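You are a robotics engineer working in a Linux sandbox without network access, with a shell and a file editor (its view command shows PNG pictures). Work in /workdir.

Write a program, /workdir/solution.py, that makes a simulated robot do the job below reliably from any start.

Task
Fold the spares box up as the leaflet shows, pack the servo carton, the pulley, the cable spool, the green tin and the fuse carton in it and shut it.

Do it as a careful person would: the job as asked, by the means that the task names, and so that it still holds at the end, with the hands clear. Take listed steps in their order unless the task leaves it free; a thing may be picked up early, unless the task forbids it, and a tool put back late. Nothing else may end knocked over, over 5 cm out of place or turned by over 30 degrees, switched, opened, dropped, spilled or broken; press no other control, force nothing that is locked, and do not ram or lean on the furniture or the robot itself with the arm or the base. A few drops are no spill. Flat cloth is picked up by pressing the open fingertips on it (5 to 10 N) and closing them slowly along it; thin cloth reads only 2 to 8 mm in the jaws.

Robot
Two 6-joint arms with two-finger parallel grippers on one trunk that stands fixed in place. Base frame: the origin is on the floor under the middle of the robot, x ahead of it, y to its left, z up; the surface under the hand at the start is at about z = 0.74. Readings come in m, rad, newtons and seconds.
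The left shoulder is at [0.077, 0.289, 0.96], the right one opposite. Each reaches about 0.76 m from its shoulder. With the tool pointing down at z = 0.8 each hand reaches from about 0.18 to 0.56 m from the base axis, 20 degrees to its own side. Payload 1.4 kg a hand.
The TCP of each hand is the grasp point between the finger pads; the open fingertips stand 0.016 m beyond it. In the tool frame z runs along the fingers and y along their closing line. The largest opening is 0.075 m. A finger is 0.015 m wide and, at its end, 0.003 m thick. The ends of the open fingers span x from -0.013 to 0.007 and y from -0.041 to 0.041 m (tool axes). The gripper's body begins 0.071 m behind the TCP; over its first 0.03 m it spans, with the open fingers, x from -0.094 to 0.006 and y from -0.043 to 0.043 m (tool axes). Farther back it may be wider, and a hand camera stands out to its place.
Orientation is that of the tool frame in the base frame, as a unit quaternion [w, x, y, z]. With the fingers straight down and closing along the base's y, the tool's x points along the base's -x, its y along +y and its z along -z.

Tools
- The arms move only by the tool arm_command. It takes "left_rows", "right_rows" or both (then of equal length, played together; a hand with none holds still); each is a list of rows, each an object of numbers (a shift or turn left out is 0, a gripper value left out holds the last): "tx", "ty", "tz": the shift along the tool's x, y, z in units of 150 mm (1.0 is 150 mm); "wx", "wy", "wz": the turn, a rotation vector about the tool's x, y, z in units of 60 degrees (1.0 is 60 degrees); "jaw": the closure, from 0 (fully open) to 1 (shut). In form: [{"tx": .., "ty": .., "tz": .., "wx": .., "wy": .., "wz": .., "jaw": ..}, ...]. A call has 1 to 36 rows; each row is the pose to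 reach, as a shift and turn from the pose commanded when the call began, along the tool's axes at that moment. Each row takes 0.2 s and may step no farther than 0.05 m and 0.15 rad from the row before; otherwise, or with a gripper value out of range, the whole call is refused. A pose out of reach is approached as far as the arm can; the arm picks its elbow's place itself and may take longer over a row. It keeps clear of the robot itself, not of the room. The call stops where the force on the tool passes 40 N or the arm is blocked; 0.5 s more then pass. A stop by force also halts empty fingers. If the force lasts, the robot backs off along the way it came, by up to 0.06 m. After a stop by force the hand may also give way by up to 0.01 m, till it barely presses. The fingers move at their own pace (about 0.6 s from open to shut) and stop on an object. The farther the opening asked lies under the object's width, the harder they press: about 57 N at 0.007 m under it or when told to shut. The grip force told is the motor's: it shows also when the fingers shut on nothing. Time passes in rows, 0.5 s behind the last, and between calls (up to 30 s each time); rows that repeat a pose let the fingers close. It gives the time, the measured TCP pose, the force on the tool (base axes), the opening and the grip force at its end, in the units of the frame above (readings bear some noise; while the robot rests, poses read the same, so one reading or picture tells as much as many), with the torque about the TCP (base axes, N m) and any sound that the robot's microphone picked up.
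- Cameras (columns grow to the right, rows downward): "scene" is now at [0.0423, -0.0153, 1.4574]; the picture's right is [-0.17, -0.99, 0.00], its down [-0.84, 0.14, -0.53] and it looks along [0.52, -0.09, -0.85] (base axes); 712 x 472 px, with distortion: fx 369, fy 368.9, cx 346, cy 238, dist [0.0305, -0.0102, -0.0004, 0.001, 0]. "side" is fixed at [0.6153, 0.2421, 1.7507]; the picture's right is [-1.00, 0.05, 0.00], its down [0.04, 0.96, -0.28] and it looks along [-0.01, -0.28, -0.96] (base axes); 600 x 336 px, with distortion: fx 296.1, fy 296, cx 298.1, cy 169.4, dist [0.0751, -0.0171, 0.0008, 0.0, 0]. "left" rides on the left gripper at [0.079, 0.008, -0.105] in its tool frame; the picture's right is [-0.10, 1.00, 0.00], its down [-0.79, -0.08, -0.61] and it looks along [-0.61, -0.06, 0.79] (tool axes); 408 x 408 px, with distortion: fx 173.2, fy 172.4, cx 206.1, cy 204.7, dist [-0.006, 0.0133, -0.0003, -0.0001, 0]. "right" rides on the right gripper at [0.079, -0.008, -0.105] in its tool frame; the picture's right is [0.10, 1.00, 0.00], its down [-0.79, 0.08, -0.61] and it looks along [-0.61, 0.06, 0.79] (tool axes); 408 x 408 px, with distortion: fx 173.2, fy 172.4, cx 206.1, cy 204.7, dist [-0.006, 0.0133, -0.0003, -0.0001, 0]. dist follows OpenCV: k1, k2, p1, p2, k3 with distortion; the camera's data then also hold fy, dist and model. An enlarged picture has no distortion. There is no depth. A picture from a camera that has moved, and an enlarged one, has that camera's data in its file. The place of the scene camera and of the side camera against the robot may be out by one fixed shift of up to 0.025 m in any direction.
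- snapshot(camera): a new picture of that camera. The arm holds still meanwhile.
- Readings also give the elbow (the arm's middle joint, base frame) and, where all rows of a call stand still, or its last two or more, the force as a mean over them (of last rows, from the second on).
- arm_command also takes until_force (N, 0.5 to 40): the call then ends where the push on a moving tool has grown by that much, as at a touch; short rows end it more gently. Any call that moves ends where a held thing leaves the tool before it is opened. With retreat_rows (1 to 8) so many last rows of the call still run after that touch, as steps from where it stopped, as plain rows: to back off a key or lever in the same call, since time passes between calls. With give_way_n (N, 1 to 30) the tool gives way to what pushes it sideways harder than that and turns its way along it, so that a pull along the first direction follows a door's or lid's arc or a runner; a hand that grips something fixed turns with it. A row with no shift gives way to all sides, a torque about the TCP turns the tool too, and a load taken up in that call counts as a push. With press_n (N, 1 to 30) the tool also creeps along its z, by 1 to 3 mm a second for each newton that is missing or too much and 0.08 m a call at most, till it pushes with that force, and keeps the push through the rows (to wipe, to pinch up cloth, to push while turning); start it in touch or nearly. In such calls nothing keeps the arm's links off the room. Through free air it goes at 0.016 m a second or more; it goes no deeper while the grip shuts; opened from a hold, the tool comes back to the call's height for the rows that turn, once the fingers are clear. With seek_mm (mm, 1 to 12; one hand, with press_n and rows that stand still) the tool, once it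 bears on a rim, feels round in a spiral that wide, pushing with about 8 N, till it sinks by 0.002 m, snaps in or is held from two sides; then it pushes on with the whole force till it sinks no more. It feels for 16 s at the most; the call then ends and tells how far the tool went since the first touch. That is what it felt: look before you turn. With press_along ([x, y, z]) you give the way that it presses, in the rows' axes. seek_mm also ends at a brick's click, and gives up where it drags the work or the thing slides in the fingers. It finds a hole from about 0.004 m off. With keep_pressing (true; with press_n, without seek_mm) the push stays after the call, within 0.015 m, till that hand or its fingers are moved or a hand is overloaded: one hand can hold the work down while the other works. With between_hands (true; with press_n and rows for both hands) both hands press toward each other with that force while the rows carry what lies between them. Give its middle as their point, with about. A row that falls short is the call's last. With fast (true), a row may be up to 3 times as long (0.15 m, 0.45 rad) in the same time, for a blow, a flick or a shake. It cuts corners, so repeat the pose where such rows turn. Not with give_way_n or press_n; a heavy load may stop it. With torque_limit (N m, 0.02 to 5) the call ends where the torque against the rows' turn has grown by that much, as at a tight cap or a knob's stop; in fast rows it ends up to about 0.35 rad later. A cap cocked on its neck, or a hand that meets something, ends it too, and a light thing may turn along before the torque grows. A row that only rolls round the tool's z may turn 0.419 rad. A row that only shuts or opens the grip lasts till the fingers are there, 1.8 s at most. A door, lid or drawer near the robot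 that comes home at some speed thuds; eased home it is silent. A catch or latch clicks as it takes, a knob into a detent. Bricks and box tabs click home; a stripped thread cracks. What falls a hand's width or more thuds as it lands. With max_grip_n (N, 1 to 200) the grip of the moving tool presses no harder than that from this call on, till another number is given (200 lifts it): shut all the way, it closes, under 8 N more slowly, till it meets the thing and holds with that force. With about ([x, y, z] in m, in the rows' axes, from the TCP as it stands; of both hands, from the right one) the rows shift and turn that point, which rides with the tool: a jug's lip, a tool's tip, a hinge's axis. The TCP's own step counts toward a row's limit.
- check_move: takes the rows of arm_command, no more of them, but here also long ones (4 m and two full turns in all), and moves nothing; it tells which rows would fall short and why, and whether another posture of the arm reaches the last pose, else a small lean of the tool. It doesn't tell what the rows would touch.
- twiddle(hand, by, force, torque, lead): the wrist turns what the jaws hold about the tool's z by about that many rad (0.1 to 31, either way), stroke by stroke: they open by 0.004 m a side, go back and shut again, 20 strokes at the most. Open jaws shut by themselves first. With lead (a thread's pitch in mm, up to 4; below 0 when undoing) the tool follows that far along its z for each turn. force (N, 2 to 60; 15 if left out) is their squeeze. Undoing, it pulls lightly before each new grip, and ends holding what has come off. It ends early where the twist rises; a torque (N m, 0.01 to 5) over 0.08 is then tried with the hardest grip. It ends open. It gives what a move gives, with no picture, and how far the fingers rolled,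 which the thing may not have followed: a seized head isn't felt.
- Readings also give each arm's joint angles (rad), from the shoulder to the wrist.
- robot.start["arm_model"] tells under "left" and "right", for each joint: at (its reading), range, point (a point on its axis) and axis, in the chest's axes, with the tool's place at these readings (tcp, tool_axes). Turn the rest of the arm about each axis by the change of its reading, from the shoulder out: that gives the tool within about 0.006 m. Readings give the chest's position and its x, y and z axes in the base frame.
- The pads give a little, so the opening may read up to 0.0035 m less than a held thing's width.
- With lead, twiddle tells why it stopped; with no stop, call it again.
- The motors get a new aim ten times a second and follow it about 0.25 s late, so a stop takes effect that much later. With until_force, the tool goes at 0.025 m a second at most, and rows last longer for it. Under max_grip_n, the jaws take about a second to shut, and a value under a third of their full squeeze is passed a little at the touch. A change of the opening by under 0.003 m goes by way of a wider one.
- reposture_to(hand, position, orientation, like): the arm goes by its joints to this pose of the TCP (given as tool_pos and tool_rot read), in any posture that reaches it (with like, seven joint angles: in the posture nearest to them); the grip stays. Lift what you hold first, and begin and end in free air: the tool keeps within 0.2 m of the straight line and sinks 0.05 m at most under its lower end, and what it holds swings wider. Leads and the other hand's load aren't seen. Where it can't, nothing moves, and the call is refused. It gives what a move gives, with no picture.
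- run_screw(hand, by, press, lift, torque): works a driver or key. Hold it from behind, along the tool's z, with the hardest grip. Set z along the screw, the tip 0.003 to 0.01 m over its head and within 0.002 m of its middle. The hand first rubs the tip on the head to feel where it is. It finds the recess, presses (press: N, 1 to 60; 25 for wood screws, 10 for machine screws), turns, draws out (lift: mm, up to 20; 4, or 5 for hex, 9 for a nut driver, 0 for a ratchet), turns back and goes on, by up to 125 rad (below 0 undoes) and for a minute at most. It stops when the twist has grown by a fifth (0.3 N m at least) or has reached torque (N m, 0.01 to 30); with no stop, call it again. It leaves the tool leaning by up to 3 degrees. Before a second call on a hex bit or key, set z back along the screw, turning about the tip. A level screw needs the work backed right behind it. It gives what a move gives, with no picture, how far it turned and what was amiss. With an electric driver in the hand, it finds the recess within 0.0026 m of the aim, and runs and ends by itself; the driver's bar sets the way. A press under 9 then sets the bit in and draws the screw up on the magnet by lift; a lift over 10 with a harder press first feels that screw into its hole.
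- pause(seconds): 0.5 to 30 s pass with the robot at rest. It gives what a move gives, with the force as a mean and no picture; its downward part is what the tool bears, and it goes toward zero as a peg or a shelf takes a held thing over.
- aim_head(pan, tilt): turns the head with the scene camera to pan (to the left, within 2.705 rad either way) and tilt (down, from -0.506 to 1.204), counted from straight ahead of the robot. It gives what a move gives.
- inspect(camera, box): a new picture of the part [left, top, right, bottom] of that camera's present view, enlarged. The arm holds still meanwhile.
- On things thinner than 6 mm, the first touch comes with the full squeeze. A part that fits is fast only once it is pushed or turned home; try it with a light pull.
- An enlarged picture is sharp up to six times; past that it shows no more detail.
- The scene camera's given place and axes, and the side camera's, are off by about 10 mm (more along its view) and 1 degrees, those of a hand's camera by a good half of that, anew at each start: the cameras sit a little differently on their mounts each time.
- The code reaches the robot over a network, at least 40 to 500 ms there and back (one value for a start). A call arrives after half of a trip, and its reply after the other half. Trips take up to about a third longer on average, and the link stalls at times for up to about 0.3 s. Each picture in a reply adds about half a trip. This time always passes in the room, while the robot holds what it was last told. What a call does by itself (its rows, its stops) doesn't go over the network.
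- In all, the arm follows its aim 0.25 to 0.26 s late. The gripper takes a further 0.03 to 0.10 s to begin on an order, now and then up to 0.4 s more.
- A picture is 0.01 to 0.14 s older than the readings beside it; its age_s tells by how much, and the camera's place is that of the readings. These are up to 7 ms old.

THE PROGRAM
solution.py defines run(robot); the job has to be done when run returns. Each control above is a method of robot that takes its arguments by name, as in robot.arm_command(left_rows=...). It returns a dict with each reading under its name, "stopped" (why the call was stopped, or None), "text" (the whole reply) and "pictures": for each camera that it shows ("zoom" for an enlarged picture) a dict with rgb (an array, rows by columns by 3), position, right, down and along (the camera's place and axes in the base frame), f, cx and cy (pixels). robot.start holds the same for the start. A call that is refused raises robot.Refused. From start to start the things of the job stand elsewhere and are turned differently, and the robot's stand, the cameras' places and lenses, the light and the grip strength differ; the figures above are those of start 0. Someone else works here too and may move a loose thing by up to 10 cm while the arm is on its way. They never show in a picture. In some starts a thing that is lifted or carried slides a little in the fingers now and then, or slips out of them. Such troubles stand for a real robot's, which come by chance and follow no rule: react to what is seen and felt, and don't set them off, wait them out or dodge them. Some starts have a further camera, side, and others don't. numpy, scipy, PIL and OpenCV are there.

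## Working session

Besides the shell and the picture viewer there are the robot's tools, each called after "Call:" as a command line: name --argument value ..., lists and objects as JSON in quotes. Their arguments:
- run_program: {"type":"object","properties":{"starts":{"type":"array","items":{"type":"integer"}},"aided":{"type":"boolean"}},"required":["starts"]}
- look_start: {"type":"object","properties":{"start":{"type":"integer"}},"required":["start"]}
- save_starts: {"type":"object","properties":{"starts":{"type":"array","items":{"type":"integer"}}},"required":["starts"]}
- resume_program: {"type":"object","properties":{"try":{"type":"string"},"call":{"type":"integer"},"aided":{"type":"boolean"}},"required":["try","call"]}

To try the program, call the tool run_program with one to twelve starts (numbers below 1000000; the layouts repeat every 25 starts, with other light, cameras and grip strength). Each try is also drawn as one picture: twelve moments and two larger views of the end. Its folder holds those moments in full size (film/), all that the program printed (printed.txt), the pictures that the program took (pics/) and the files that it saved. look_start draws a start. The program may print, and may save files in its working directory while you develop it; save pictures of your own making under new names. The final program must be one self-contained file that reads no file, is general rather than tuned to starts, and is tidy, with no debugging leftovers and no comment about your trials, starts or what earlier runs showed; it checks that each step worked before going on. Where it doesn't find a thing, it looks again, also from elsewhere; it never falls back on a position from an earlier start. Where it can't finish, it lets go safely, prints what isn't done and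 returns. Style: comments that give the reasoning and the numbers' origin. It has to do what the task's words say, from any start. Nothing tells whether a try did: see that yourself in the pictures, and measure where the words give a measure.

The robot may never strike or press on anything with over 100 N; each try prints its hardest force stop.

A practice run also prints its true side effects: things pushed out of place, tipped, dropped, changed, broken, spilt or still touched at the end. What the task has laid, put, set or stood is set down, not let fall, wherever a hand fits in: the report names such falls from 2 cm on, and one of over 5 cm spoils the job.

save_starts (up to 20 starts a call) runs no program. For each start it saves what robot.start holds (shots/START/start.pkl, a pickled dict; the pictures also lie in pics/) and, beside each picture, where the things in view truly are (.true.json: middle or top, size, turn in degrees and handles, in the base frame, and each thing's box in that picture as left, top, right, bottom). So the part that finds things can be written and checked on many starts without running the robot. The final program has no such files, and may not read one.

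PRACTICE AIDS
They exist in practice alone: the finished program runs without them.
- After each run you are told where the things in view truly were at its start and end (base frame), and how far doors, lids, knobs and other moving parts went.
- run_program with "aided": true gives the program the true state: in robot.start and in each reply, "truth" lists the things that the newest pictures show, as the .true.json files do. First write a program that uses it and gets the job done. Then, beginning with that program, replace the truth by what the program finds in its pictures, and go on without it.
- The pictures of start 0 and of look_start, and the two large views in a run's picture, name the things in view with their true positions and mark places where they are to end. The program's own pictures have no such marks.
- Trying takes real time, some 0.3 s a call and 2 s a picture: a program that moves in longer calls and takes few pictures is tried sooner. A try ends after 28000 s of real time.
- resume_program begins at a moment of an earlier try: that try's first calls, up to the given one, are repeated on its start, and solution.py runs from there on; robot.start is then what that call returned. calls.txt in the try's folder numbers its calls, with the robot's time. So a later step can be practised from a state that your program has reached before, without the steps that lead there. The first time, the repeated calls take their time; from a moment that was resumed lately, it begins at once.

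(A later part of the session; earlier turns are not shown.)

```bash
cd /workdir/dev; cat p5_plan.py p6_things.py
```

```text
# ---------------------------------------------------------------- room to move
# The hand as balls (x, y, z, radius) in the tool's frame, measured on pictures of it. A finger is a
# wedge, 68 mm long and 98 mm wide at its root; y counts from its pad.

FINGER_BALLS = np.array([[-10, 6, -38, 14], [-5, 14, -70, 14], [-32, 12, -62, 17], [-58, 14, -72, 16], [-84, 14, -76, 16]], float)
BODY_BALLS = np.array([[-16, 24, -92, 24], [-16, -24, -92, 24], [-76, 24, -92, 24], [-76, -24, -92, 24], [-46, 0, -132, 32],
                       [-46, 0, -182, 36], [15, 0, -135, 9], [50, 0, -135, 9], [85, 0, -132, 20]], float)
HAND_BALLS = np.concatenate([FINGER_BALLS, FINGER_BALLS * [1, -1, 1, 1], BODY_BALLS])
OPENS = np.repeat([0.5, -0.5, 0.0], [5, 5, 9])
RADII = np.r_[HAND_BALLS[:, 3], 36, 36, [46] * 5]
# The shut fingers' two outer faces over their first 40 mm.
NOSE = np.array([[5 - part * (10 + 0.85 * d), s * (3 + 0.3 * d), -d] for d in np.arange(0, 41, 2.0)
                 for part in (0, 0.33, 0.67, 1) for s in (1, -1)])
# Room (mm) that is all a move could wish for, and the least that it may have.
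AMPLE, TIGHT = 25.0, 6.0


def hand_balls(T, jaw):
    return apply_each(T, HAND_BALLS[:, :3] + np.asarray(jaw)[..., None, None] * OPENS[:, None] * EY)


def arm_balls(hand, q, jaw):
    """The middles of the balls of hand, wrist motor and forearm; RADII go with them."""
    T, p, a = chain(hand, q)
    motor = p[..., 4:5, :] + SIDE[hand] * a[..., 4:5, :] * [[45], [78]]
    forearm = p[..., 3:4, :] + (p[..., 2:3, :] - p[..., 3:4, :]) * np.linspace(0, 1, 5)[:, None]
    return np.concatenate([hand_balls(T, jaw), motor, forearm], -2)


def between(a, b):
    """The least gap between each arm in a and any arm in b (arrays of arm_balls)."""
    b = b.reshape(-1, len(RADII), 3)
    gaps = cdist(a.reshape(-1, 3), b.reshape(-1, 3)) - np.tile(RADII, len(b))
    return (gaps.min(1).reshape(a.shape[:-1]) - RADII).min(-1)


class Sweep:
    """The space that a hand takes up at these tool poses."""

    def __init__(self, poses, jaw):
        self.middles = cKDTree(hand_balls(np.array(poses), jaw).reshape(-1, 3))

    def distance(self, points):
        return self.middles.query(points, distance_upper_bound=60)[0] - 32


def other(hand):
    return 'right' if hand == 'left' else 'left'


def parked(hand):
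    """Beside the work, out of the scene camera's view of it and of the other hand's way."""
    return pose([250, 280, 960] if hand == 'left' else [230, -480, 970], axes(-UP, [-1, 0, 0]))


PARKED = {hand: arm_balls(hand, joints_for(hand, parked(hand)), 75) for hand in SIDE}


def box_points(angles, without=(), also=()):
    """A search tree of points on the panels that stand off the table, at these angles and any further sets."""
    found = [np.zeros((1, 3)) - 1000]
    for poses, (k, name) in itertools.product(map(panel_poses, (angles, *also)), enumerate(PANELS)):
        if name not in without:
            rim = RIM[RIM_OWNER == k][::5]
            points = apply(poses[name], np.concatenate([rim.mean(0) + (rim - rim.mean(0)) * s for s in (1, 0.7, 0.35)]))
            found.append(points[points[:, 2] > 8])
    return cKDTree(np.concatenate(found))


class Way:
    """One way to do a move: its keys in the box frame, a cost for being unusual, and the caller's details."""

    def __init__(self, keys, cost=0.0, hands=tuple(SIDE), **details):
        self.keys, self.cost, self.hands = keys, cost, hands
        self.__dict__.update(details)


class Ways:
    """The ways to do one move that keep the hand clear of the box's own walls, cheapest first."""

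    def __init__(self, ways, walls, shared=None):
        """If the other hand lets go of its hold early, 'shared' tells for how many keys it stays."""
        self.shared = shared
        ways = sorted(ways, key=lambda way: way.cost)
        T = np.array([[key.T for key in way.keys] for way in ways]).reshape(len(ways), -1 if ways else 1, 4, 4)
        jaw = np.array([[key.jaw for key in way.keys] for way in ways], float).reshape(T.shape[:2])
        balls = hand_balls(T, jaw)
        clear = (np.minimum(walls.query(balls, distance_upper_bound=60)[0], balls[..., 2]) + 8 - HAND_BALLS[:, 3]).min((1, 2))
        keep = np.nonzero(clear >= TIGHT)[0]
        self.ways, self.T, self.jaw = [ways[i] for i in keep], T[keep], jaw[keep]
        self.load = np.array([[key.load for key in way.keys] for way in self.ways])
        self.cost = np.array([way.cost for way in self.ways])
        self.clear = {hand: np.minimum(clear[keep], [AMPLE * (hand in way.hands) for way in self.ways]) for hand in SIDE}

    def margins(self, model, room, boxes):
        """The least room of each way at each box pose, or without a room only what the joints leave.

        0.01 rad of joint range counts as 1.5 mm. A hand may bear down only where there is table.
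        """
        margin = np.tile(self.clear[model.hand], (len(boxes), 1))
        # Most ways are out of reach at most places, so each key is tried only where the ones before it passed.
        for k in range(self.T.shape[1]):
            b, w = np.nonzero(margin >= TIGHT)
            margin[b, w] = np.minimum(margin[b, w], 150 * model.slack(model.joints_for(boxes[b] @ self.T[w, k - 1])))
        b, w = np.nonzero(margin >= TIGHT)
        if len(b):
            T = boxes[b, None] @ self.T[w]
            q = model.joints_for(T)
            sent = self.sent(model, q, boxes[b], w)
            # The controller takes an arm for blocked if it stays about 0.12 m or 0.4 rad from its aim.
            aim = model.foot(model.x) @ chain(model.hand, sent + model.x[:6])[0]
            turn = np.arccos(np.clip(((aim * T)[..., :3, :3].sum((-1, -2)) - 1) / 2, -1, 1))
            strain = np.maximum(np.linalg.norm((aim - T)[..., :3, 3], axis=-1), 310 * turn)
            left = [150 * slack(sent) + TIGHT, 1.5 * (112 - strain) + TIGHT]
            if room is not None:
                balls = arm_balls(model.hand, q, self.jaw[w])
                left += [room.margin(balls), between(balls, PARKED[other(model.hand)]) - 12,
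                         (from_body(arm_balls(model.hand, sent, self.jaw[w])) - RADII).min(-1) + TIGHT,
                         np.where(self.load[w, :, 2] < -7, on_map(room.support, T[..., :3, 3]) + 15, AMPLE)]
            margin[b, w] = np.minimum(margin[b, w], np.min(left, axis=(0, 2)))
        return margin

    def sent(self, model, q, boxes, which):
        """The postures that are sent for these ways. They lie well beyond the true ones, and the controller checks them."""
        turn = np.swapaxes(boxes[..., :3, :3], -1, -2)
        return q - model.x[:6] + Arm.spring(model.hand, q, self.load[which, :, :3] @ turn, self.load[which, :, 3:] @ turn)

    def scores(self, model, room, boxes):
        """The best score at each box pose: a way's least room less its cost.

        The ways are taken in batches, cheapest first, and only where they could still do better.
        """
        best = np.full(len(boxes), -np.inf)
        for first in range(0, len(self.ways), 24):
            some = self.only(np.argsort(self.cost, kind='stable')[first:first + 24])
            open_ = np.nonzero(best < min((some.clear[model.hand] - some.cost).max(), 21) - 1)[0]
            for part in np.array_split(open_, 1 + len(open_) * some.jaw.size // 20000):
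                margins = some.margins(model, room, boxes[part])
                best[part] = np.maximum(best[part], np.where(margins >= TIGHT, margins - some.cost, -np.inf).max(1))
        return best

    def only(self, which):
        some = copy.copy(self)
        some.ways, some.clear = [self.ways[i] for i in which], {hand: clear[which] for hand, clear in self.clear.items()}
        some.T, some.jaw, some.load, some.cost = self.T[which], self.jaw[which], self.load[which], self.cost[which]
        return some

    def balls(self, model, box, which):
        """The arm's balls as they truly are, and as the controller takes them to be."""
        q = model.joints_for(box @ self.T[which])
        return [arm_balls(model.hand, joints, self.jaw[which]) for joints in (q, self.sent(model, q, box, which))]


class Choice:
    def __init__(self, score, hand, way, hold=None):
        self.score, self.hand, self.way, self.hold = score, hand, way, hold


def choose(rig, room, box, ways, holds=None):
    """The best hand and way at this box pose, with a hold for the other hand if the move needs one.

    The score is the least room less the costs. Returns None if nothing leaves TIGHT.
    """
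    best = None
    for hand, arm in rig.arms.items():
        margin = ways.margins(arm.model, room, box[None])[0]
        order = [i for i in np.argsort(ways.cost - margin, kind='stable') if margin[i] >= TIGHT]
        if holds is not None and order:
            model = rig[other(hand)].model
            held = holds.margins(model, room, box[None])[0]
            free = np.nonzero(held >= TIGHT)[0]
            free = free[np.argsort((holds.cost - held)[free], kind='stable')[:150]]
            if not len(free):
                continue
            holding = holds.balls(model, box, free)
        for i in order[:12]:
            score, hold = margin[i] - ways.cost[i], None
            if best and score <= best.score:
                break
            if holds is not None:
                # The controller itself keeps the arms about 8 mm further apart than the balls do.
                true, sent = (balls[:ways.shared] for balls in ways.balls(arm.model, box, i))
                apart = np.minimum(between(holding[0], true).min(-1) - 4, between(holding[1][:, -1], sent) - 8)
                both = np.minimum(np.minimum(held[free], margin[i]), apart)
                scores = np.where(both >= TIGHT, both - ways.cost[i] - holds.cost[free], -np.inf)
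                score, hold = scores.max(), holds.ways[free[scores.argmax()]]
            if score > (best.score if best else -np.inf):
                best = Choice(score, hand, ways.ways[i], hold)
    return best


def route(rig, room, hand, goal, jaw, walls=None, load=None):
    """Tool poses that take a hand to a goal through free air, straight in its joints or by one detour.

    walls(points) gives the distance to the box; load holds points under a thing in the fingers, in the
    tool's frame. A thing is carried low, so that it has not far to fall if it slips.
    """
    arm, partner = rig[hand], rig[other(hand)]
    a, b = arm.model.joints_for(arm.key.T), arm.model.joints_for(goal)
    standing = arm_balls(partner.hand, partner.model.joints_for(partner.at), partner.width)

    def margin(q):
        balls, tips = arm_balls(hand, q, jaw), apply_each(chain(hand, q)[0], np.zeros((1, 3)) if load is None else load)
        room_left = np.minimum(np.minimum(room.margin(balls), between(balls, standing) - 8), 150 * arm.model.slack(q) + 10)
        tip_room = np.minimum(tips[..., 2] - TABLE_Z, room.distance(tips))
        if walls is not None:
            room_left = np.minimum(room_left, (walls(balls) + 8 - RADII).min(-1))
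            tip_room = np.minimum(tip_room, walls(tips))
        return np.minimum(room_left, tip_room.min(-1) - jaw / 4 - 5 if load is None else 2 * tip_room.min(-1))

    # Near its ends a route need have no more room than the ends themselves.
    s = np.linspace(0, 1, 13)[1:, None]
    ends = margin(np.array([a, b]))
    wanted = np.minimum(AMPLE, np.minimum(ends[0] - 2 + 3 * np.arange(24), ends[1] - 2 + 3 * np.arange(24)[::-1]))
    rng, best = np.random.default_rng(0), None
    for count, width in ((1, 0.0), (60, 0.12), (150, 0.3), (400, 0.55)):
        part = rng.uniform(0.1, 0.9, (count, 1)) if width else np.array([[0.5]])
        via = a + part * (b - a) + rng.normal(size=(count, 6)) * width * [1, 1, 1, 1, 1, 2]
        q = np.concatenate([a + s * (via - a)[:, None], via[:, None] + s * (b - via)[:, None]], 1)
        lack = np.maximum(wanted - margin(q), 0).max(1)
        length = np.linalg.norm(via - a, axis=1) + np.linalg.norm(b - via, axis=1)
        i = np.argmin(lack + length)
        if best is None or lack[i] < best[0]:
            best = lack[i], q[i]
        if best[0] < 1:
            break
    if best[0] > AMPLE - TIGHT:
        raise Failed(f'the {hand} hand has no clear way to {np.round(goal[:3, 3])}')
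    steps = int(np.clip(np.abs(np.diff(best[1], axis=0)).max(1).sum() / 0.26, 1, 12))
    return list(arm.model.foot(arm.model.x) @ chain(hand, best[1][np.linspace(-1, 23, 2 * steps + 1)[1:].round().astype(int)])[0])


def travel(rig, room, hand, key, walls=None, load=None):
    arm = rig[hand]
    arm.trim = np.zeros(6)
    jaw = arm.key.jaw if key.jaw is None else key.jaw
    for attempt in range(2):
        if attempt and load is not None:
            break
        if attempt:
            rig.jump(hand, arm.at)
        if not rig.move(hand, *[Key(T, jaw) for T in route(rig, room, hand, key.T, max(jaw, arm.width), walls, load)],
                        step=40.0, turn=7.5, hold=1):
            if arm.adrift:
                rig.jump(hand, key.T)
            return
    raise Failed(f'the {hand} hand met something on its way')


# ---------------------------------------------------------------- where to put the box
# No one place on the table suits all folds, so the box is slid about between them. These are the places
# (x, y, yaw) that are considered; every second one along each axis is tried for working at.

PLACES = np.stack(np.meshgrid(np.arange(200.0, 561, 20), np.arange(-340.0, 261, 20), np.arange(-180.0, 180, 10), indexing='ij'), -1)
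# Points of the box that have to stay over the table, and by how much.
FEET, FOOTING = np.array([[0.0, 0, 0], [-90, 110, 0], [90, 110, 0], [0, 240, 0]]), np.array([40.0, -15, -15, 0])


def outline(*shapes):
    """Points on the rims of all panels, for each of these sets of angles."""
    found = []
    for angles in shapes:
        poses = panel_poses(angles)
        found += [apply(poses[name], np.concatenate([mid_plane(PANELS[name][3]), RIM[RIM_OWNER == k][::45]])) for k, name in enumerate(PANELS)]
    found = np.concatenate(found)
    return found[np.unique(np.round(found / 12), axis=0, return_index=True)[1]]


def box_margin(room, boxes, points):
    """The room that the box itself has; it may come closer to things than a hand, as a touch is harmless."""
    footing = (on_map(room.support, apply_each(boxes, FEET)) - FOOTING).min(-1)
    points = apply_each(boxes, points)
    gaps = np.min([space.distance(points).min(-1) for space in (room, *room.reserved)], axis=0)
    return np.minimum(np.minimum(gaps + 8, footing), AMPLE)


class Step:
    """A move as it is planned: its ways, the holds that go with it, and the box's shapes on the way."""

    def __init__(self, ways, holds, *shapes):
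        self.ways, self.holds, self.points = ways, holds, outline(*shapes)

    def shuffled(self, failures):
        """Upsets the order of the ways after a failure, so that the same one isn't tried over and over."""
        rng = np.random.default_rng(failures)
< truncated lines 287-307 >
... / 3


class Slides:
    """The shortest slides from a box pose to all PLACES. Ten degrees count as 30 mm, and tight spots many times over."""

    def __init__(self, rig, room, box, angles, grips):
        self.start, self.places = np.array([*box[:2, 3], yaw_of(box)]), PLACES.reshape(-1, 3)
        margin = box_margin(room, on_table(*self.places.T), outline(angles))
        free = margin > -10
        reach = np.max([grips.scores(arm.model, room, on_table(*self.places[free].T)) for arm in rig.arms.values()], axis=0)
        margin[free] = np.clip(reach + 4, -30, margin[free])
        off = self.places - self.start
        first = np.argmin(np.linalg.norm(np.c_[off[:, :2], 3 * wrap(off[:, 2])], axis=1) - margin / 2)
        weight = np.where(margin >= min(3, margin[first]), 1 + np.exp((18 - margin) / 4), np.inf)
        index, edges = np.arange(len(margin)).reshape(PLACES.shape[:3]), []
        padded = np.pad(index, ((1, 1), (1, 1), (0, 0)), mode='edge')
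        for i, j, k in itertools.product((-1, 0, 1), repeat=3):
            a, b = index.ravel(), np.roll(padded, (i, j, k), (0, 1, 2))[1:-1, 1:-1].ravel()
            a, b = a[a != b], b[a != b]
            step = self.places[a] - self.places[b]
            edges.append(np.c_[a, b, np.linalg.norm(np.c_[step[:, :2], 3 * wrap(step[:, 2])], axis=1) * (weight[a] + weight[b]) / 2])
        edges = np.concatenate(edges)
        a, b, cost = np.unique(edges[np.isfinite(edges[:, 2])], axis=0).T
        graph = coo_matrix((cost, (a.astype(int), b.astype(int))), shape=(len(margin),) * 2)
        self.cost, self.before = dijkstra(graph.tocsr(), indices=first, return_predecessors=True)

    def stops(self):
        index = np.arange(len(self.cost)).reshape(PLACES.shape[:3])[::2, ::2, ::2].ravel()
        return index[np.isfinite(self.cost[index])]

    def poses(self, index):
        return on_table(*self.places[index].T)

    def path(self, index):
        """The box poses on the way to a place, with the grid's corners rounded off."""
        chain_ = [index]
        while self.before[chain_[-1]] >= 0:
            chain_.append(self.before[chain_[-1]])
        path = np.vstack([self.start, self.places[chain_[::-1]]])
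        path[:, 2] = np.degrees(np.unwrap(np.radians(path[:, 2])))
        for _ in range(2):
            path[1:-1] = (path[:-2] + 2 * path[1:-1] + path[2:]) / 4
        return on_table(*path.T)


class Shifts(Slides):
    """Straight slides without a turn, which is all that fingertips pressed on the flat blank can do."""

    def __init__(self, rig, room, box, angles, grips):
        self.start = np.array([*box[:2, 3], yaw_of(box)])
        self.places = self.start + [(x, y, 0) for x in range(-160, 161, 20) for y in range(-160, 161, 20)]
        points, self.cost = outline(angles), np.linalg.norm(self.places - self.start, axis=1)
        for i in range(len(self.cost)):
            margin = box_margin(room, self.path(i), points)
            reach = max(grips.margins(arm.model, room, self.path(i)).min(0).max() for arm in rig.arms.values())
            if margin.min() < min(3, margin[0] - 2) or reach < TIGHT:
                self.cost[i] = np.inf

    def stops(self):
        return np.nonzero(np.isfinite(self.cost))[0]

    def path(self, index):
        return on_table(*np.linspace(self.start, self.places[index], 5).T)


def worth(score):
    """What a step's score adds to a place: nothing if it can't be done, and no more beyond an easy 20."""
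    return np.where(np.isfinite(score), np.clip(score + 4, 1, 24), 0)


def best_place(rig, room, slides, steps, later, toll):
    """The path to the place that suits these steps best, and the later ones if it can, and their scores there.

    toll is what each mm of sliding takes off a place's worth.
    """
    stops, weights = slides.stops(), np.r_[[1.0] * len(steps), [0.3] * len(later)]
    scores = np.array([step.hopes(rig, room, slides.poses(stops)) for step in steps + later])
    toll, exact = toll * 300 * np.log1p(slides.cost[stops] / 300), np.zeros(scores.shape, bool)
    # The best-looking place is worked out exactly, step by step, till it stays the best.
    while len(stops):
        first = worth(scores[:len(steps)]).max(0)
        value = np.where(first > 0, 2 * first + weights @ worth(scores) - toll, -np.inf)
        i = value.argmax()
        if np.isinf(value[i]):
            break
        todo = np.nonzero(~exact[:, i] & np.isfinite(scores[:, i]))[0]
        if not len(todo):
            log('place', ints(slides.places[stops[i]]), ints(scores[:, i]), 'evals', exact.sum(), 'cost', round(slides.cost[stops[i]]))
            return slides.path(stops[i]), scores[:len(steps), i]
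        choice = (steps + later)[todo[0]].choose(rig, room, slides.poses(stops[i]))
        scores[todo[0], i], exact[todo[0], i] = choice.score if choice else -np.inf, True
    return None, np.array([-np.inf])

# ---------------------------------------------------------------- the things to pack

class Thing:
    """A thing's size, its white label's size, the hue (0 is red, 120 green) and depth of the colour around
    that label, and its place in the box. All but the place were measured on close pictures."""

    def __init__(self, size, label, hue, depth, cell):
        self.size, self.label, self.hue, self.depth, self.cell = np.array(size, float), np.array(label, float), hue, depth, cell
        self.round = size[0] == size[1]

    def prism(self, T):
        return Prism(T, self.size[:2], TRAY_FLOOR + self.size[2], self.size[0] / 2 * self.round)


# The three small things go in a row at the front and the two large ones behind them. That leaves over
# 20 mm for the fingers beside each, and the wings and the flap their room along the walls.
THINGS = {'servo carton': Thing((56, 42, 26), (48, 33), 216, 0.65, (37, 33)),
          'pulley': Thing((48, 48, 24), (0, 0), 45, 0.5, (-37, 34)),
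          'cable spool': Thing((42, 42, 24), (30, 30), 358, 0.65, (63, -28)),
          'green tin': Thing((39, 39, 25), (32, 32), 147, 0.25, (-2, -28)),
          'fuse carton': Thing((46, 32, 22), (40, 26), 48, 0.65, (-64, -27))}


def loop(size, is_round, count=24):
    """Points round a circle or a rectangle of this size."""
    if is_round:
        return np.array([[cos(a), sin(a)] for a in np.arange(count) * 360 / count]) * size / 2
    along = np.linspace(-0.75, 0.75, count // 4)
    return np.array([(a, s)[::way] for s in (1, -1) for way in (1, -1) for a in along]) * size / 2


def find_thing(picture, camera, name, near, reach):
    """The pose of a thing that stands upright within reach of a place, with a score up to 1.

    The picture is redrawn on the plane of the thing's top, in logarithms of the colours. Their
    differences across the label's edge are the same in shade and light and under any colour cast.
    """
    thing, pad = THINGS[name], 36
    span = np.arange(-reach - pad, reach + pad + 1.0)
    xy = near[:2] + np.stack(np.meshgrid(span, span, indexing='ij'), -1)
    top = TABLE_Z + TRAY_FLOOR + thing.size[2]
    colour = cv2.GaussianBlur(from_above(picture, camera, np.log(picture.rgb.astype('f4') + 8), xy, top), (0, 0), 0.7)
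    along, across = (colour @ np.float32([cos(hue), cos(hue - 120), cos(hue - 240)]) for hue in (thing.hue, thing.hue + 90))

    def at(image, offset):
        i, j = np.round(offset).astype(int) + pad
        return image[i:i + 2 * reach + 1, j:j + 2 * reach + 1]

    if thing.label.any():
        rim = (thing.size[:2] - thing.label).min() / 2
        yaws = [0] if thing.round else np.arange(0, 180, 5)
        pairs = np.stack([loop(thing.label + rim, thing.round), loop(thing.label - 4, thing.round)], 1)
        white = colour.min(-1)

        def contrast(a, b):
            tinted = at(along, a) - at(along, b) - np.abs(at(across, a) - at(across, b))
            return np.tanh(np.minimum(2.5 * tinted / thing.depth, 4 * (at(white, b) - at(white, a))))

        scores = []
        for yaw in yaws:
            # The weakest side counts extra, or any white corner on the blue table would pass for the blue carton.
            sides = [sum(contrast(*pair) for pair in side) / len(side) for side in np.split(pairs @ rot(UP, yaw)[:2, :2].T, 4)]
            scores.append(0.6 * np.mean(sides, axis=0) + 0.4 * np.min(sides, axis=0))
        scores = np.array(scores)
    else:
        # The pulley has no label and is coloured much like the card; its dark 8 mm bore gives it away.
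        yaws, light = [0], colour.mean(-1)
        edge = np.mean([np.tanh(np.linalg.norm(at(colour, p * 21.5) - at(colour, p * 26.5), axis=-1) / 0.25) for p in loop(2, True)], axis=0)
        face = np.min([at(light, p) for r in (16, 26) for p in loop(r, True, 8)], axis=0)
        bore = np.tanh((face - np.max([at(light, p) for p in loop(3, True, 4)], axis=0)) / 0.2)
        warm = np.tanh(np.min([at(along, p) for p in loop(30, True, 8)], axis=0) * 2.5 / thing.depth)
        scores = (np.minimum(bore, warm) * edge)[None]
    k, i, j = np.unravel_index(scores.argmax(), scores.shape)
    # The peak is flat, so its middle is taken.
    ks, di, dj = np.nonzero(scores > scores.max() - 0.04)
    close = np.hypot(di - i, dj - j) < 6
    yaw = yaws[k] + np.mean(wrap(2 * (np.array(yaws)[ks[close]] - yaws[k]))) / 2
    return on_table(*(near[:2] - reach + [di[close].mean(), dj[close].mean()]), yaw), float(scores.max())


# The fingers' outer faces over their first 56 mm, and the walls that they have to pass.
FINGERS = np.array([[5 - part * (10 + 0.85 * d), s * (3 + 0.3 * d), -d] for d in np.arange(0, 57, 4.0) for part in (0, 0.5, 1) for s in (1, -1)])
WALLS = [Prism(pose([x, y, 0]), size, 46) for x, y, size in ((-HALF_W, 0, (4, 150)), (HALF_W, 0, (4, 150)), (0, -73, (225, 10)),
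                                                             (-85, 71, (54, 6)), (85, 71, (54, 6)))]
# The part of a hand camera's picture that the fingers leave free.
FREE_VIEW = [70, 0, 342, 272]
# How high a thing is lifted off the tray and held over the box, to pass the other things and the walls.
LIFT, OVER = 42.0, 58.0


def finger_room(T, jaw, prisms):
    points = apply(T, FINGERS + np.sign(FINGERS[:, 1:2]) * EY * jaw / 2)
    return min((prism.distance(points).min() for prism in prisms), default=AMPLE)


def grasp(turn, pitch, floor):
    """The tool pose, in a thing's frame, that has the pads' middle on its axis and the tips just off the floor."""
    R = rot(UP, turn) @ rot(EY, pitch) @ axes(-UP, EX)
    return pose([*(R @ [3, 0, 10])[:2], floor + 3.5 + 5 * abs(sin(pitch))], R)


def grasps(name, floor=TRAY_FLOOR, T=np.eye(4), prisms=()):
    """Ways to pick up a thing that stands at T. Their kind, the pitch and the width gripped, has to be kept till it is set down."""
    thing = THINGS[name]
    for turn, pitch in itertools.product(range(0, 360, 20 if thing.round else 90), (0, 15, -15, 25, -25, 34, 42)):
        G, width = grasp(turn, pitch, floor), thing.size[int(turn % 180 == 0)]
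        room, jaw = max((min(finger_room(T @ G, jaw, prisms), 10) - (75 - jaw) / 8, jaw) for jaw in (75, width + 14))
        if room > 0:
            key = Key(G, jaw)
            yield Way([key.raised(60), key], 0.005 * pitch ** 2 + 10 - room + 2 * (width > thing.size[1]), kind=(pitch, width))


def drops(name, kinds, packed):
    """Ways to set a thing down in the box; kinds maps each kind of grasp to the hands that can pick it up so.

    It goes to its own place, unless another thing has come to lie there.
    """
    thing = THINGS[name]
    there = WALLS + [THINGS[n].prism(T) for n, T in packed.items()]
    to_come = [t.prism(pose([*t.cell, 0], rot(UP, 90))) for n, t in THINGS.items() if n != name and n not in packed]
    outline_ = at_height(loop(thing.size[:2] + 4 * (not thing.round), thing.round), 10)
    for cells in ([thing.cell], list(itertools.product(range(-75, 76, 25), (-30, 3, 36)))):
        ways = []
        for cell, turn, ((pitch, width), hands) in itertools.product(cells, range(0, 360, 15), kinds.items()):
            T = pose([*cell, 0], rot(UP, turn + 90 * (width > thing.size[1])))
            key, edge = Key(pose([*cell, 0]) @ grasp(turn, pitch, CARD), width + 10), apply(T, outline_)
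            room = min(finger_room(key.T, key.jaw, there), *(prism.distance(edge).min() for prism in there))
            if room > 2:
                spare = min((prism.distance(edge).min() for prism in to_come), default=AMPLE)
                cost = 0.003 * pitch ** 2 + 1.5 * max(0, 8 - room) + 0.5 * np.clip(8 - spare, 0, 12)
                ways.append(Way([key.raised(OVER), key], cost, hands, kind=(pitch, width), place=T))
        if ways:
            break
    return ways


def rim_grips(shift, prisms):
    """Ways to draw the tray along by its rim, in its own frame. A pull through its middle doesn't turn it.

    Where the rim is far away, the hand has to lean outwards; the inner tip then comes down only as
    the fingers close, so it starts further in.
    """
    for turn, part in itertools.product(range(0, 360, 90), np.linspace(-1, 1, 9)):
        side, (length, depth) = rot(UP, turn), TRAY[::-1 if turn % 180 else 1]
        point = np.array([part * (length / 2 - 30), 2.5 - depth / 2, 0])
        lever = abs(cross(unit(shift), side @ point)[2])
        for flip, pitch, tilt in itertools.product((0, 180), (0, -15, 15, -28, 28), (0, 14, 27)) if lever < 130 else ():
            R = rot(EX, tilt) @ rot(UP, flip) @ rot(EY, pitch) @ axes(-UP, EX)
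            G = pose([0, 0, 0], side) @ pose(point + [0, tilt / 7, TRAY_FLOOR + 1 + 5 * abs(sin(pitch))], R)
            room = finger_room(G, 30, prisms)
            if room > 3:
                keys = [Key(pose(shift * s) @ G, 30, -2 * UP) for s in (0, 0.5, 1)]
                yield Way([keys[0].raised(45), *keys, keys[2].raised(45)], 0.1 * abs(pitch) + 0.3 * tilt + lever / 12 + max(0, 10 - room))


def pulls(rig, room, tray, things):
    """Shifts of the tray that bring all these things (name -> pose) within reach, the best first."""
    shifts = np.array([np.zeros(3)] + [mm * rot(UP, a) @ EX for mm in range(30, 241, 30) for a in range(0, 360, 15)])
    moves = np.array([pose(shift) for shift in shifts])
    ease = np.full(len(shifts), 20.0)
    for name, T in things.items():
        ways, rides = Ways(grasps(name), box_points({})), loaded_tray(tray).distance(T[:3, 3]) < 0
        places = moves @ T if rides else np.broadcast_to(T, moves.shape)
        ease = np.minimum(ease, np.max([ways.scores(arm.model, room.having([]), places) for arm in rig.arms.values()], axis=0))
    edges = apply_each(moves @ tray, at_height(loop(TRAY, False), 6))
    fits = (room.having([]).distance(edges).min(1) > 0) & (on_map(room.support, (moves @ tray)[:, :3, 3]) > 70)
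    fits[0] = True
    # Moving the tray at all takes time and may go wrong, so it has to gain something.
    value = np.where(fits, ease - np.linalg.norm(shifts, axis=1) / 40 - 5 * shifts.any(1), -np.inf)
    return [shifts[i] for i in np.argsort(-value) if np.isfinite(value[i])]
```

```bash
cd /workdir/dev; cat p3_rig.py d0.py e2.py e3.py e5.py mk.sh sm.sh lg.sh; sed -n 1,130p p2_box.py
```

```text
# ---------------------------------------------------------------- moving

def from_quaternion(w, x, y, z):
    v = np.array([x, y, z]) * math.copysign(1.0, w)
    s = np.linalg.norm(v)
    return from_rotvec(v / max(s, 1e-9) * 2 * math.atan2(s, abs(w)))


def to_quaternion(R):
    w = to_rotvec(R)
    angle = np.linalg.norm(w)
    return [math.cos(angle / 2), *map(float, w / max(angle, 1e-9) * math.sin(angle / 2))]


def fractions(legs, mm, deg):
    """Equal parts that cut every leg (a pair of poses) into steps no longer than these."""
    steps = [gap(a, b) for a, b in legs]
    n = max(1, *(math.ceil(max(np.linalg.norm(d[:3]) / mm, math.degrees(np.linalg.norm(d[3:])) / deg) - 1e-3) for d in steps))
    return np.arange(1, n + 1) / n


class Key:
    """A state of a hand: its true tool pose, its opening, and the force (N) and torque (N mm, about
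    the tool's origin) that it is to put on the work, in base axes."""

    def __init__(self, T, jaw=None, force=(0, 0, 0), torque=(0, 0, 0), at=None):
        self.T, self.jaw = T, jaw
        self.load = np.r_[force, np.add(torque, 0 if at is None else cross(at - T[:3, 3], force))].astype(float)

    def with_jaw(self, jaw):
        return Key(self.T, jaw, self.load[:3], self.load[3:])

    def within(self, frame):
        """This key, given in a frame, in the base frame."""
        return Key(frame @ self.T, self.jaw, frame[:3, :3] @ self.load[:3], frame[:3, :3] @ self.load[3:])

    def raised(self, mm):
        """The same pose higher up, and without its load."""
        return Key(pose(UP * mm) @ self.T, self.jaw)

    def towards(self, other, s):
        load = self.load + s * (other.load - self.load)
        return Key(blend(self.T, other.T, s), self.jaw + s * (other.jaw - self.jaw), load[:3], load[3:])


class Arm:
    """One arm's state. 'key' is what was last asked of it and 'sent' the pose that the controller
    holds for that. The joints are springs, so a load is asked for by sending each joint that much
    further; 'trim' is a further joint offset that makes up for friction."""

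    STIFFNESS = np.array([80.0, 80.0, 80.0, 10.0, 10.0, 10.0]) * 1000

    def __init__(self, hand, start):
        self.hand = hand
        self.read(start)
        self.model = ArmModel(hand, inverse(self.told) @ Picture(start['pictures'][hand]).told)
        self.sent, self.trim, self.key = self.told, np.zeros(6), Key(self.at, self.width)
        self.adrift = False

    def read(self, reply):
        h = self.hand
        self.told = pose(np.array(reply[h + '_tool_pos']) * 1000, from_quaternion(*reply[h + '_tool_rot'])) @ pose(TIP)
        # The pose is given with more digits than the joint angles are.
        self.q = joints_for(h, self.told)
        self.force = np.array(reply.get(h + '_mean force', reply[h + '_ft_force']))
        self.torque = np.array(reply[h + '_wrist_torque']) * 1000
        self.width = reply[h + '_grip_width'] * 1000

    @property
    def at(self):
        return self.model.tool(self.q)

    @property
    def camera(self):
        return self.at @ self.model.lens()

    @property
    def lag(self):
        return float(np.linalg.norm((self.key.T - self.at)[:3, 3]))

    @classmethod
    def spring(cls, hand, q, force, torque):
        """How much further the joints have to be sent to bear a load."""
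        T, p, a = chain(hand, q)
        return (a * (cross(T[..., None, :3, 3] - p, force[..., None, :]) + torque[..., None, :])).sum(-1) / cls.STIFFNESS

    def order(self, key):
        """The pose to send for a key."""
        q = self.model.readings_for(key.T)
        q = q + self.trim + self.spring(self.hand, q, key.load[:3], key.load[3:])
        if min(slack(q), slack(self.model.joints_for(key.T))) < -0.03:
            raise Failed(f'the {self.hand} arm cannot reach {np.round(key.T[:3, 3])}')
        return chain(self.hand, q)[0]


class Rig:
    """The robot, moved in true (calibrated) coordinates."""

    def __init__(self, robot):
        self.robot = robot
        self.arms = {hand: Arm(hand, robot.start) for hand in SIDE}
        self.reply, self.clicks = robot.start, 0

    def __getitem__(self, hand):
        return self.arms[hand]

    def take(self, reply):
        self.reply = reply
        self.clicks += sum(line.count('click') for line in reply['text'].splitlines() if line.startswith('heard'))
        for arm in self.arms.values():
            arm.read(reply)
        return reply['stopped']

    def pause(self, seconds=0.5):
        self.take(self.robot.pause(seconds=seconds))

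    def picture(self, camera):
        return Picture(self.robot.snapshot(camera=camera)['pictures'][camera])

    def zoom(self, camera, box):
        return Picture(self.robot.inspect(camera=camera, box=[int(v) for v in box])['pictures']['zoom'])

    def play(self, paths, step=20.0, turn=7.0, hold=0, **options):
        """Runs the hands through their lists of keys or poses (hand -> list, equally long) together.

        Each leg is cut into rows of at most step mm and turn degrees, and within the controller's
        own limit for a row (50 mm, 0.15 rad). Returns why it stopped, or None.
        """
        rows = {h: [(self[h].sent, self[h].key)] for h in paths}
        for keys in zip(*paths.values()):
            keys = [k if isinstance(k, Key) else Key(k) for k in keys]
            legs = {h: (rows[h][-1][1], k.with_jaw(rows[h][-1][1].jaw if k.jaw is None else k.jaw)) for h, k in zip(paths, keys)}
            for s in fractions([(a.T, b.T) for a, b in legs.values()], step, turn):
                goals = {h: a.towards(b, s) for h, (a, b) in legs.items()}
                ends = {h: (rows[h][-1][0], self[h].order(key)) for h, key in goals.items()}
                for part in fractions(ends.values(), 46.0, 8.4):
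                    for h, (a, b) in ends.items():
                        rows[h].append((blend(a, b, part), goals[h]))
        return self.send({h: r[1:] + r[-1:] * hold for h, r in rows.items()}, **options)

    def send(self, rows, **options):
        for i in range(0, len(next(iter(rows.values()))), 36):
            part, args = {h: r[i:i + 36] for h, r in rows.items()}, {}
            for h, r in part.items():
                tcp = pose(-TIP)
                steps = [np.r_[gap(self[h].sent @ tcp, T @ tcp) / np.repeat([150.0, math.pi / 3], 3), np.clip(1 - key.jaw / 75, 0, 1)]
                         for T, key in r]
                args[h + '_rows'] = [dict(zip(('tx', 'ty', 'tz', 'wx', 'wy', 'wz', 'jaw'), map(float, s))) for s in steps]
            stopped = self.take(self.robot.arm_command(**args, **options))
            if stopped:
                # After a stop the controller holds both hands about where they are.
                for arm in self.arms.values():
                    arm.sent, arm.trim, arm.key = arm.told, np.zeros(6), Key(arm.at, arm.key.jaw)
                    arm.adrift = True
                return stopped
            # A row that falls short ends the call, and the controller then holds a pose somewhere near it.
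            short = re.search(r'out of reach[^:]*: row (\d+)', self.reply['text'])
            for h, r in part.items():
                self[h].sent, self[h].key = r[int(short[1]) - 1 if short else -1]
                self[h].adrift |= bool(short)
            if short:
                return 'out of reach'
        return None

    def move(self, hand, *keys, **options):
        return self.play({hand: keys}, **options)

    def settle(self, hand, within=1.5):
        """Makes up for the joints' friction, which leaves a free hand up to 10 mm short of its key."""
        arm = self[hand]
        for _ in range(3):
            if arm.lag < within:
                break
            arm.trim += np.clip(arm.model.readings_for(arm.key.T) - arm.q, -0.04, 0.04)
            self.move(hand, arm.key, hold=1)

    def grip(self, hand, jaw, rows=3, **options):
        return self.send({hand: [(self[hand].sent, self[hand].key.with_jaw(jaw))] * rows}, **options)

    def jump(self, hand, T):
        """Goes by the joints to a pose in free air; the controller's pose is known exactly after it."""
        arm = self[hand]
        arm.trim, key = np.zeros(6), Key(T, arm.key.jaw)
        sent = arm.order(key)
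        try:
            stopped = self.take(self.robot.reposture_to(hand=hand, position=[float(v) / 1000 for v in apply(sent, -TIP)],
                                                        orientation=to_quaternion(sent[:3, :3])))
        except self.robot.Refused:
            return 'refused'
        arm.sent, arm.key = (arm.told, Key(arm.at, key.jaw)) if stopped else (sent, key)
        arm.adrift = bool(stopped)
        return stopped

# ---- debugging helpers (not part of the final program)
import pickle,os,glob
np.set_printoptions(precision=1,suppress=True,linewidth=220)
def log(*a):
    with open('log.txt','a') as f: print(*a,file=f)
def truth_of(r): return {t['name'].replace('spares box ',''):t for t in r.get('truth',[])}
def true_box(r):
    b=truth_of(r)['spares box']
    return on_table(b['centre'][0]*1000,b['centre'][1]*1000,b['yaw'])
def angles_of(r):
    T=truth_of(r)
    s=' '.join(f"{''.join(w[0] for w in n.split())}={t['now']:.0f}" for n,t in T.items() if 'now' in t and abs(t['now'])>.5)
    if 'spares box' in T:
        b=T['spares box'];s+=f" box{np.array(b['centre'])*1000} y{b['yaw']:.0f} t{b['tilt']}"
    return s
CALLS=[0]
class Counted:
    def __init__(s,robot): s.r=robot;s.start=robot.start;s.Refused=robot.Refused
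    def __getattr__(s,n):
        def f(**k):
            CALLS[0]+=1;r=getattr(s.r,n)(**k)
            for l in r['text'].split('\n'):
                if any(w in l for w in('sound','click','heard','thud','short','reach')): log('   !!',CALLS[0],l[:200])
            return r
        return f
def say(tag,g,B,*hs):
    I=inverse(B)
    log(f"[{CALLS[0]}] {tag} t={g.reply.get('time_s')}",*[f"{h[0]} at{apply(I,g[h].at[:3,3])} aim{apply(I,g[h].key.T[:3,3])} F{B[:3,:3].T@g[h].force} w{g[h].width:.1f}" for h in hs],angles_of(g.reply),(g.reply['stopped'] or '')[:60])
def P(B,tip,z,x): return B@pose(tip,axes(z,x))
CAMS={}
def look(g,cam,p,size):
    if cam not in CAMS: CAMS[cam]=g.picture(cam)
    c=CAMS[cam];X=apply(inverse(c.told),p);u,v=c.pixels(X);k=size/2/X[2]*c.f[0];W,H=c.size;a=k*W/H
    r=g.robot.inspect(camera=cam,box=[int(max(0,u-a)),int(max(0,v-k)),int(min(W,u+a)),int(min(H,v+k))])
    if 'truth' in r: g.reply=dict(g.reply,truth=r['truth'])
def save(name,g,**more):
    pickle.dump(({h:(dict(a.__dict__,model=None,key=(a.key.T,a.key.jaw,a.key.load)),a.model.mount,a.model.x) for h,a in g.arms.items()},CALLS[0],more),open(f'{name}.pkl','wb'));log('saved',name,'after call',CALLS[0])
def load(robot,run,name):
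    g=Rig.__new__(Rig);g.robot=Counted(robot);g.reply=robot.start
    A,CALLS[0],more=pickle.load(open(f'/workdir/runs/{run}/{name}.pkl','rb'))
    g.arms={}
    for h,(d,m,x) in A.items():
        a=g.arms[h]=Arm.__new__(Arm);a.__dict__.update(d);a.model=ArmModel(h,m);a.model.x=x;a.adrift=d.get('adrift',False)
        k=d.get('key');a.key=Key(k[0],k[1],k[2][:3],k[2][3:]) if k else Key(a.at,d['jaw'])
    return g,more
def tilted(lean,deg): return -UP*cos(deg)-np.array([*lean,0])*sin(deg)
def jsay(tag,g,B,h):
    a=g[h];I=inverse(B)
    log(f"[{CALLS[0]}] {tag} t={g.reply.get('time_s')} at{apply(I,a.at[:3,3])} aim{apply(I,a.key.T[:3,3])} F{B[:3,:3].T@a.force} lag(mrad){1000*(joints_for(h,a.sent)-a.q)}",(g.reply['stopped'] or '')[:40])

DEBUG={}
@guarded
def run(robot):
    j=Job(Rig(Counted(robot)))
    j.look_round();keep('cal',j)
    j.work();log('DONE')
def peek(g,h):
    r=g.robot.inspect(camera=h,box=[90,90,330,310])
    if 'truth' in r: g.reply=dict(g.reply,truth=r['truth'])
LAST={}
def changes(r):
    T=truth_of(r);o=[]
    for n,t in T.items():
        if 'now' in t and abs(t['now']-LAST.get(n,0))>=2: LAST[n]=t['now'];o.append(f"{''.join(w[0] for w in n.split())}={t['now']:.0f}")
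    if 'spares box' in T:
        b=T['spares box'];v=np.r_[np.array(b['centre'])*1000,b['yaw'],b['tilt']]
        if np.abs(v-LAST.get('box',0)).max()>=2: LAST['box']=v;o.append('box '+ints(v))
    return ' '.join(o)
def ints(v): return '('+' '.join(f'{x:.0f}' for x in v)+')'
def T(j,h,tag):
    g=j.rig;a=g[h];I=inverse(j.box)
    log(CALLS[0],tag,'at'+ints(apply(I,a.at[:3,3])),'lag'+ints(I[:3,:3]@(a.key.T-a.at)[:3,3]),'w%.1f'%a.width,'F'+ints(I[:3,:3]@a.force),changes(g.reply),(g.reply['stopped'] or '')[:70])
def keep(name,j,**m):
    d={k:v for k,v in j.__dict__.items() if k not in('rig','room','more')}
    room={k:v for k,v in j.room.__dict__.items() if k not in('field','blocks','reserved')}
    save(name,j.rig,job=d,room=room,clicks=j.rig.clicks,**m)
def load_room(d):
    r=Room.__new__(Room);r.__dict__.update(d);r.height=np.where(r.height==30,-1,r.height)
    r.blocks=[loaded_tray(r.tray)] if r.tray is not None else []
    r.reserved=d.get('reserved',[]);r.raise_field();return r
def job(robot,run,start,name):
    g,m=load(robot,f'{run:03d}_start{start}',name);j=Job(g);j.__dict__.update(m['job']);j.room=load_room(m['room']);g.clicks=m['clicks'];j.more=m;return j,g
def resync(j):
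    """after a replay: take the arms as they are"""
    g=j.rig;g.take(g.robot.start)
    for h,a in g.arms.items():
        a.sent=a.told;a.key=Key(a.at,a.width);a.trim=np.zeros(6);g.jump(h,pose(UP*max(0,830-a.at[2,3]))@a.at)
    j.park();j.relocate();log('resync',{k:round(v) for k,v in j.angles.items()})
def guarded(f):
    def run(robot):
        try: f(robot)
        except Exception as e:
            import traceback;log('CRASH',''.join(l for l in traceback.format_exc().splitlines(True) if '~' not in l and '^' not in l)[-700:])
    return run
def where(j,name):
    t=truth_of(j.rig.reply)
    if name not in t or 'spares box' not in t: return '?'
    p=apply(inverse(true_box(j.rig.reply)),np.array(t[name]['centre'])*1000);return name+ints([*p,wrap(t[name]['yaw']-t['spares box']['yaw']),t[name].get('tilt',0)])
def best_place(rig,room,slides,steps,later,toll): return [0],np.zeros(len(steps))+20
def box_margin(room,boxes,points): return np.zeros(np.shape(boxes)[:-2])+AMPLE
Slides=Shifts=lambda *a:None
_ps=plan_step
plan_step=lambda n,a:None
@guarded
def run(robot):
    j=Job(Rig(Counted(robot)))
    j.look_round();keep('cal',j);log('room tray',ints([*j.tray[:2,3],yaw_of(j.tray)]))
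    j.done=set(SIDES+EARS+TUCKS+('top','front','tabs','back','floor','lid'))
    j.angles={}
    try: j.work()
    finally:
        h=j.view([0,0,0],240);j.spy(h,list(THINGS),j.box[:3,3],110);log([where(j,n) for n in THINGS])
    log('DONE')
#!/bin/sh
cd /workdir/dev; cat p1_geom.py p2_box.py p3_rig.py p4_room.py p5_plan.py p4_cal.py p6_fold.py p6_things.py p7_job.py p8_pack.py d0.py "$@" > ../solution.py; python3 -m py_compile ../solution.py
#!/bin/sh
# one line per try of a run
for d in /workdir/runs/$1_*; do echo "$(basename $d): $(grep '^==\|^FAILED\|^CRASH\|Failed\|Error\|^place\|^DONE' $d/log.txt | sed 's/^== //; s/ cost .* t / t/; s/) (.*/)/; s/left /L/; s/right /R/; s/ left / l/; s/ right / r/' | cut -c1-${2:-70} | tr '\n' '|')"; done
#!/bin/sh
# lg.sh run_start [width]
d=$(ls -d /workdir/runs/$1* | tail -1); cat $d/log.txt | grep -v '^   box\|^blank' | sed 's/  */ /g' | cut -c1-${2:-170}

# ---------------------------------------------------------------- the box
# Box frame: origin on the table under the middle of the floor panel, x to the right, y towards the
# lid. Outlines and creases were measured on the flat blank; the card is 3 mm thick.

CARD = 3.0
HALF_W, HALF_D = 111.5, 76.5


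def both_halves(half):
    return half + [(-x, y) for x, y in reversed(half)]


def panel_table():
    """name -> (parent, a point on the crease, direction away from the parent, outline)"""
    table = {
        'floor': (None, (0, HALF_D), (0, -1), both_halves([(HALF_W, -HALF_D), (HALF_W, HALF_D)])),
        'front': ('floor', (0, -HALF_D), (0, -1), both_halves([(112.7, -121.6), (112.7, -80), (HALF_W, -HALF_D)])),
        'top': ('front', (0, -121.6), (0, -1), both_halves([(108.5, -128.4), (108.5, -121.6)])),
        'inner': ('top', (0, -128.4), (0, -1),
                  both_halves([(44, -172), (45.5, -175), (76.5, -175), (78, -172), (105.8, -172), (108.5, -128.4)])),
        'back': ('floor', (0, HALF_D), (0, 1), both_halves([(HALF_W, HALF_D), (HALF_W, 121.7)])),
        'lid': ('back', (0, 121.7), (0, 1), both_halves([(107.7, 121.7), (107.7, 265)])),
        'flap': ('lid', (0, 265), (0, 1), both_halves([(101.5, 265), (90, 300.2)])),
    }
    right = {
        'side': ('floor', (HALF_W, 0), (1, 0), [(HALF_W, -73.3), (156.5, -73.3), (156.5, 73.3), (HALF_W, 73.3)]),
        'front ear': ('side', (0, -73.3), (0, -1),
                      [(114.5, -132.1), (144.3, -132.1), (154.6, -112.6), (154.6, -73.3), (114.5, -73.3)]),
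        'back ear': ('side', (0, 73.3), (0, 1), [(114.7, 73.3), (154.5, 73.3), (154.5, 105.7), (144.3, 126), (114.7, 126)]),
        'wing': ('lid', (107.3, 0), (1, 0), [(107.3, 127.8), (114, 129.4), (122, 134.9), (130, 144), (137, 155),
                                             (143.5, 168.3), (143.5, 243.3), (107.3, 257.3)]),
    }
    for word, s in (('right ', 1), ('left ', -1)):
        for name, (parent, point, away, outline) in right.items():
            table[word + name] = (word + parent if parent == 'side' else parent, (s * point[0], point[1]),
                                  (s * away[0], away[1]), [(s * x, y) for x, y in outline[::s]])
    return table


PANELS = panel_table()
SLOTS = [[(43.7, -72.2), (43.7, -67.9), (79.8, -67.9), (79.8, -72.2)],
         [(-79.8, -72.2), (-79.8, -67.9), (-43.7, -67.9), (-43.7, -72.2)]]


def mid_plane(points):
    points = np.asarray(points, float)
    return np.c_[points, np.full(len(points), CARD / 2)]


def tipped(deg):
    """The floor's pose when it is tipped up about the back wall's crease."""
    return about([0, HALF_D, CARD / 2], rot(EX, -deg))


def panel_poses(angles):
    """Where each panel lies in the box frame when the creases stand at these angles (0 is flat).

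    The angle 'floor' tips the floor up while the back wall stays as it is.
    """
    poses = {}
    for name, (parent, point, away, _) in PANELS.items():
        if parent is None:
            poses[name] = tipped(angles.get(name, 0.0))
        elif name == 'back':
            poses[name] = tipped(-angles.get(name, 0.0))
        else:
            poses[name] = poses[parent] @ about([*point, CARD / 2], rot([away[1], -away[0], 0], angles.get(name, 0.0)))
    return poses


def carried_by(name):
    """The panel and all that hang on it."""
    return [name] + [n for child, p in PANELS.items() if p[0] == name and child != 'back' for n in carried_by(child)]


def edge_samples():
    """Points 1 mm apart on every panel's rim, with the rim's direction and the panel's number."""
    points, along, owner = [], [], []
    for k, (name, panel) in enumerate(PANELS.items()):
        for outline in [panel[3]] + (SLOTS if name == 'floor' else []):
            corners = mid_plane(outline)
            for a, b in zip(corners, np.roll(corners, -1, axis=0)):
                n = max(1, round(np.linalg.norm(b - a)))
                points.append(a + ((np.arange(n) + 0.5) / n)[:, None] * (b - a))
                along.append(np.tile(unit(b - a), (n, 1)))
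                owner += [k] * n
    return np.concatenate(points), np.concatenate(along), np.array(owner)


RIM, RIM_ALONG, RIM_OWNER = edge_samples()


# ---------------------------------------------------------------- pictures

class Picture:
    """A camera picture with its lens; 'flat' pixels are those of the same lens without distortion."""

    def __init__(self, data):
        self.rgb = data['rgb']
        self.size = self.rgb.shape[1::-1]
        self.f = np.array([data['f'], data.get('fy', data['f'])], float)
        self.centre = np.array([data['cx'], data['cy']], float)
        self.K = np.array([[self.f[0], 0, self.centre[0]], [0, self.f[1], self.centre[1]], [0, 0, 1]])
        self.dist = np.array(data.get('dist', np.zeros(5)), float)
        u, _, v = np.linalg.svd(np.column_stack([data['right'], data['down'], data['along']]))
        self.told = pose(np.array(data['position']) * 1000, u @ v)
        self.found_rim = None

    def flat(self, X):
        """Flat pixels of points given in the camera's frame."""
        return X[..., :2] / np.maximum(X[..., 2:], 1.0) * self.f + self.centre

    def pixels(self, X):
        """True pixels of points given in the camera's frame."""
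        p = X[..., :2] / np.maximum(X[..., 2:], 1.0)
        x, y = p[..., 0], p[..., 1]
        r2 = np.minimum(x * x + y * y, 3.0)
        k1, k2, p1, p2 = self.dist[:4]
        g = 1 + k1 * r2 + k2 * r2 * r2
        p = np.stack([x * g + 2 * p1 * x * y + p2 * (r2 + 2 * x * x), y * g + p1 * (r2 + 2 * y * y) + 2 * p2 * x * y], -1)
        return p * self.f + self.centre

    def flatten(self, uv):
        return cv2.undistortPoints(np.array(uv, float).reshape(-1, 1, 2), self.K, self.dist, P=self.K)[:, 0]

    def tint(self):
        """Red against blue: about 0.3 on card, 0 on the grey tray and -0.3 on the blue table."""
        f = cv2.GaussianBlur(self.rgb.astype('f4'), (0, 0), 0.7)
        return (f[..., 0] - f[..., 2]) / (f[..., 0] + f[..., 2] + 15)
```

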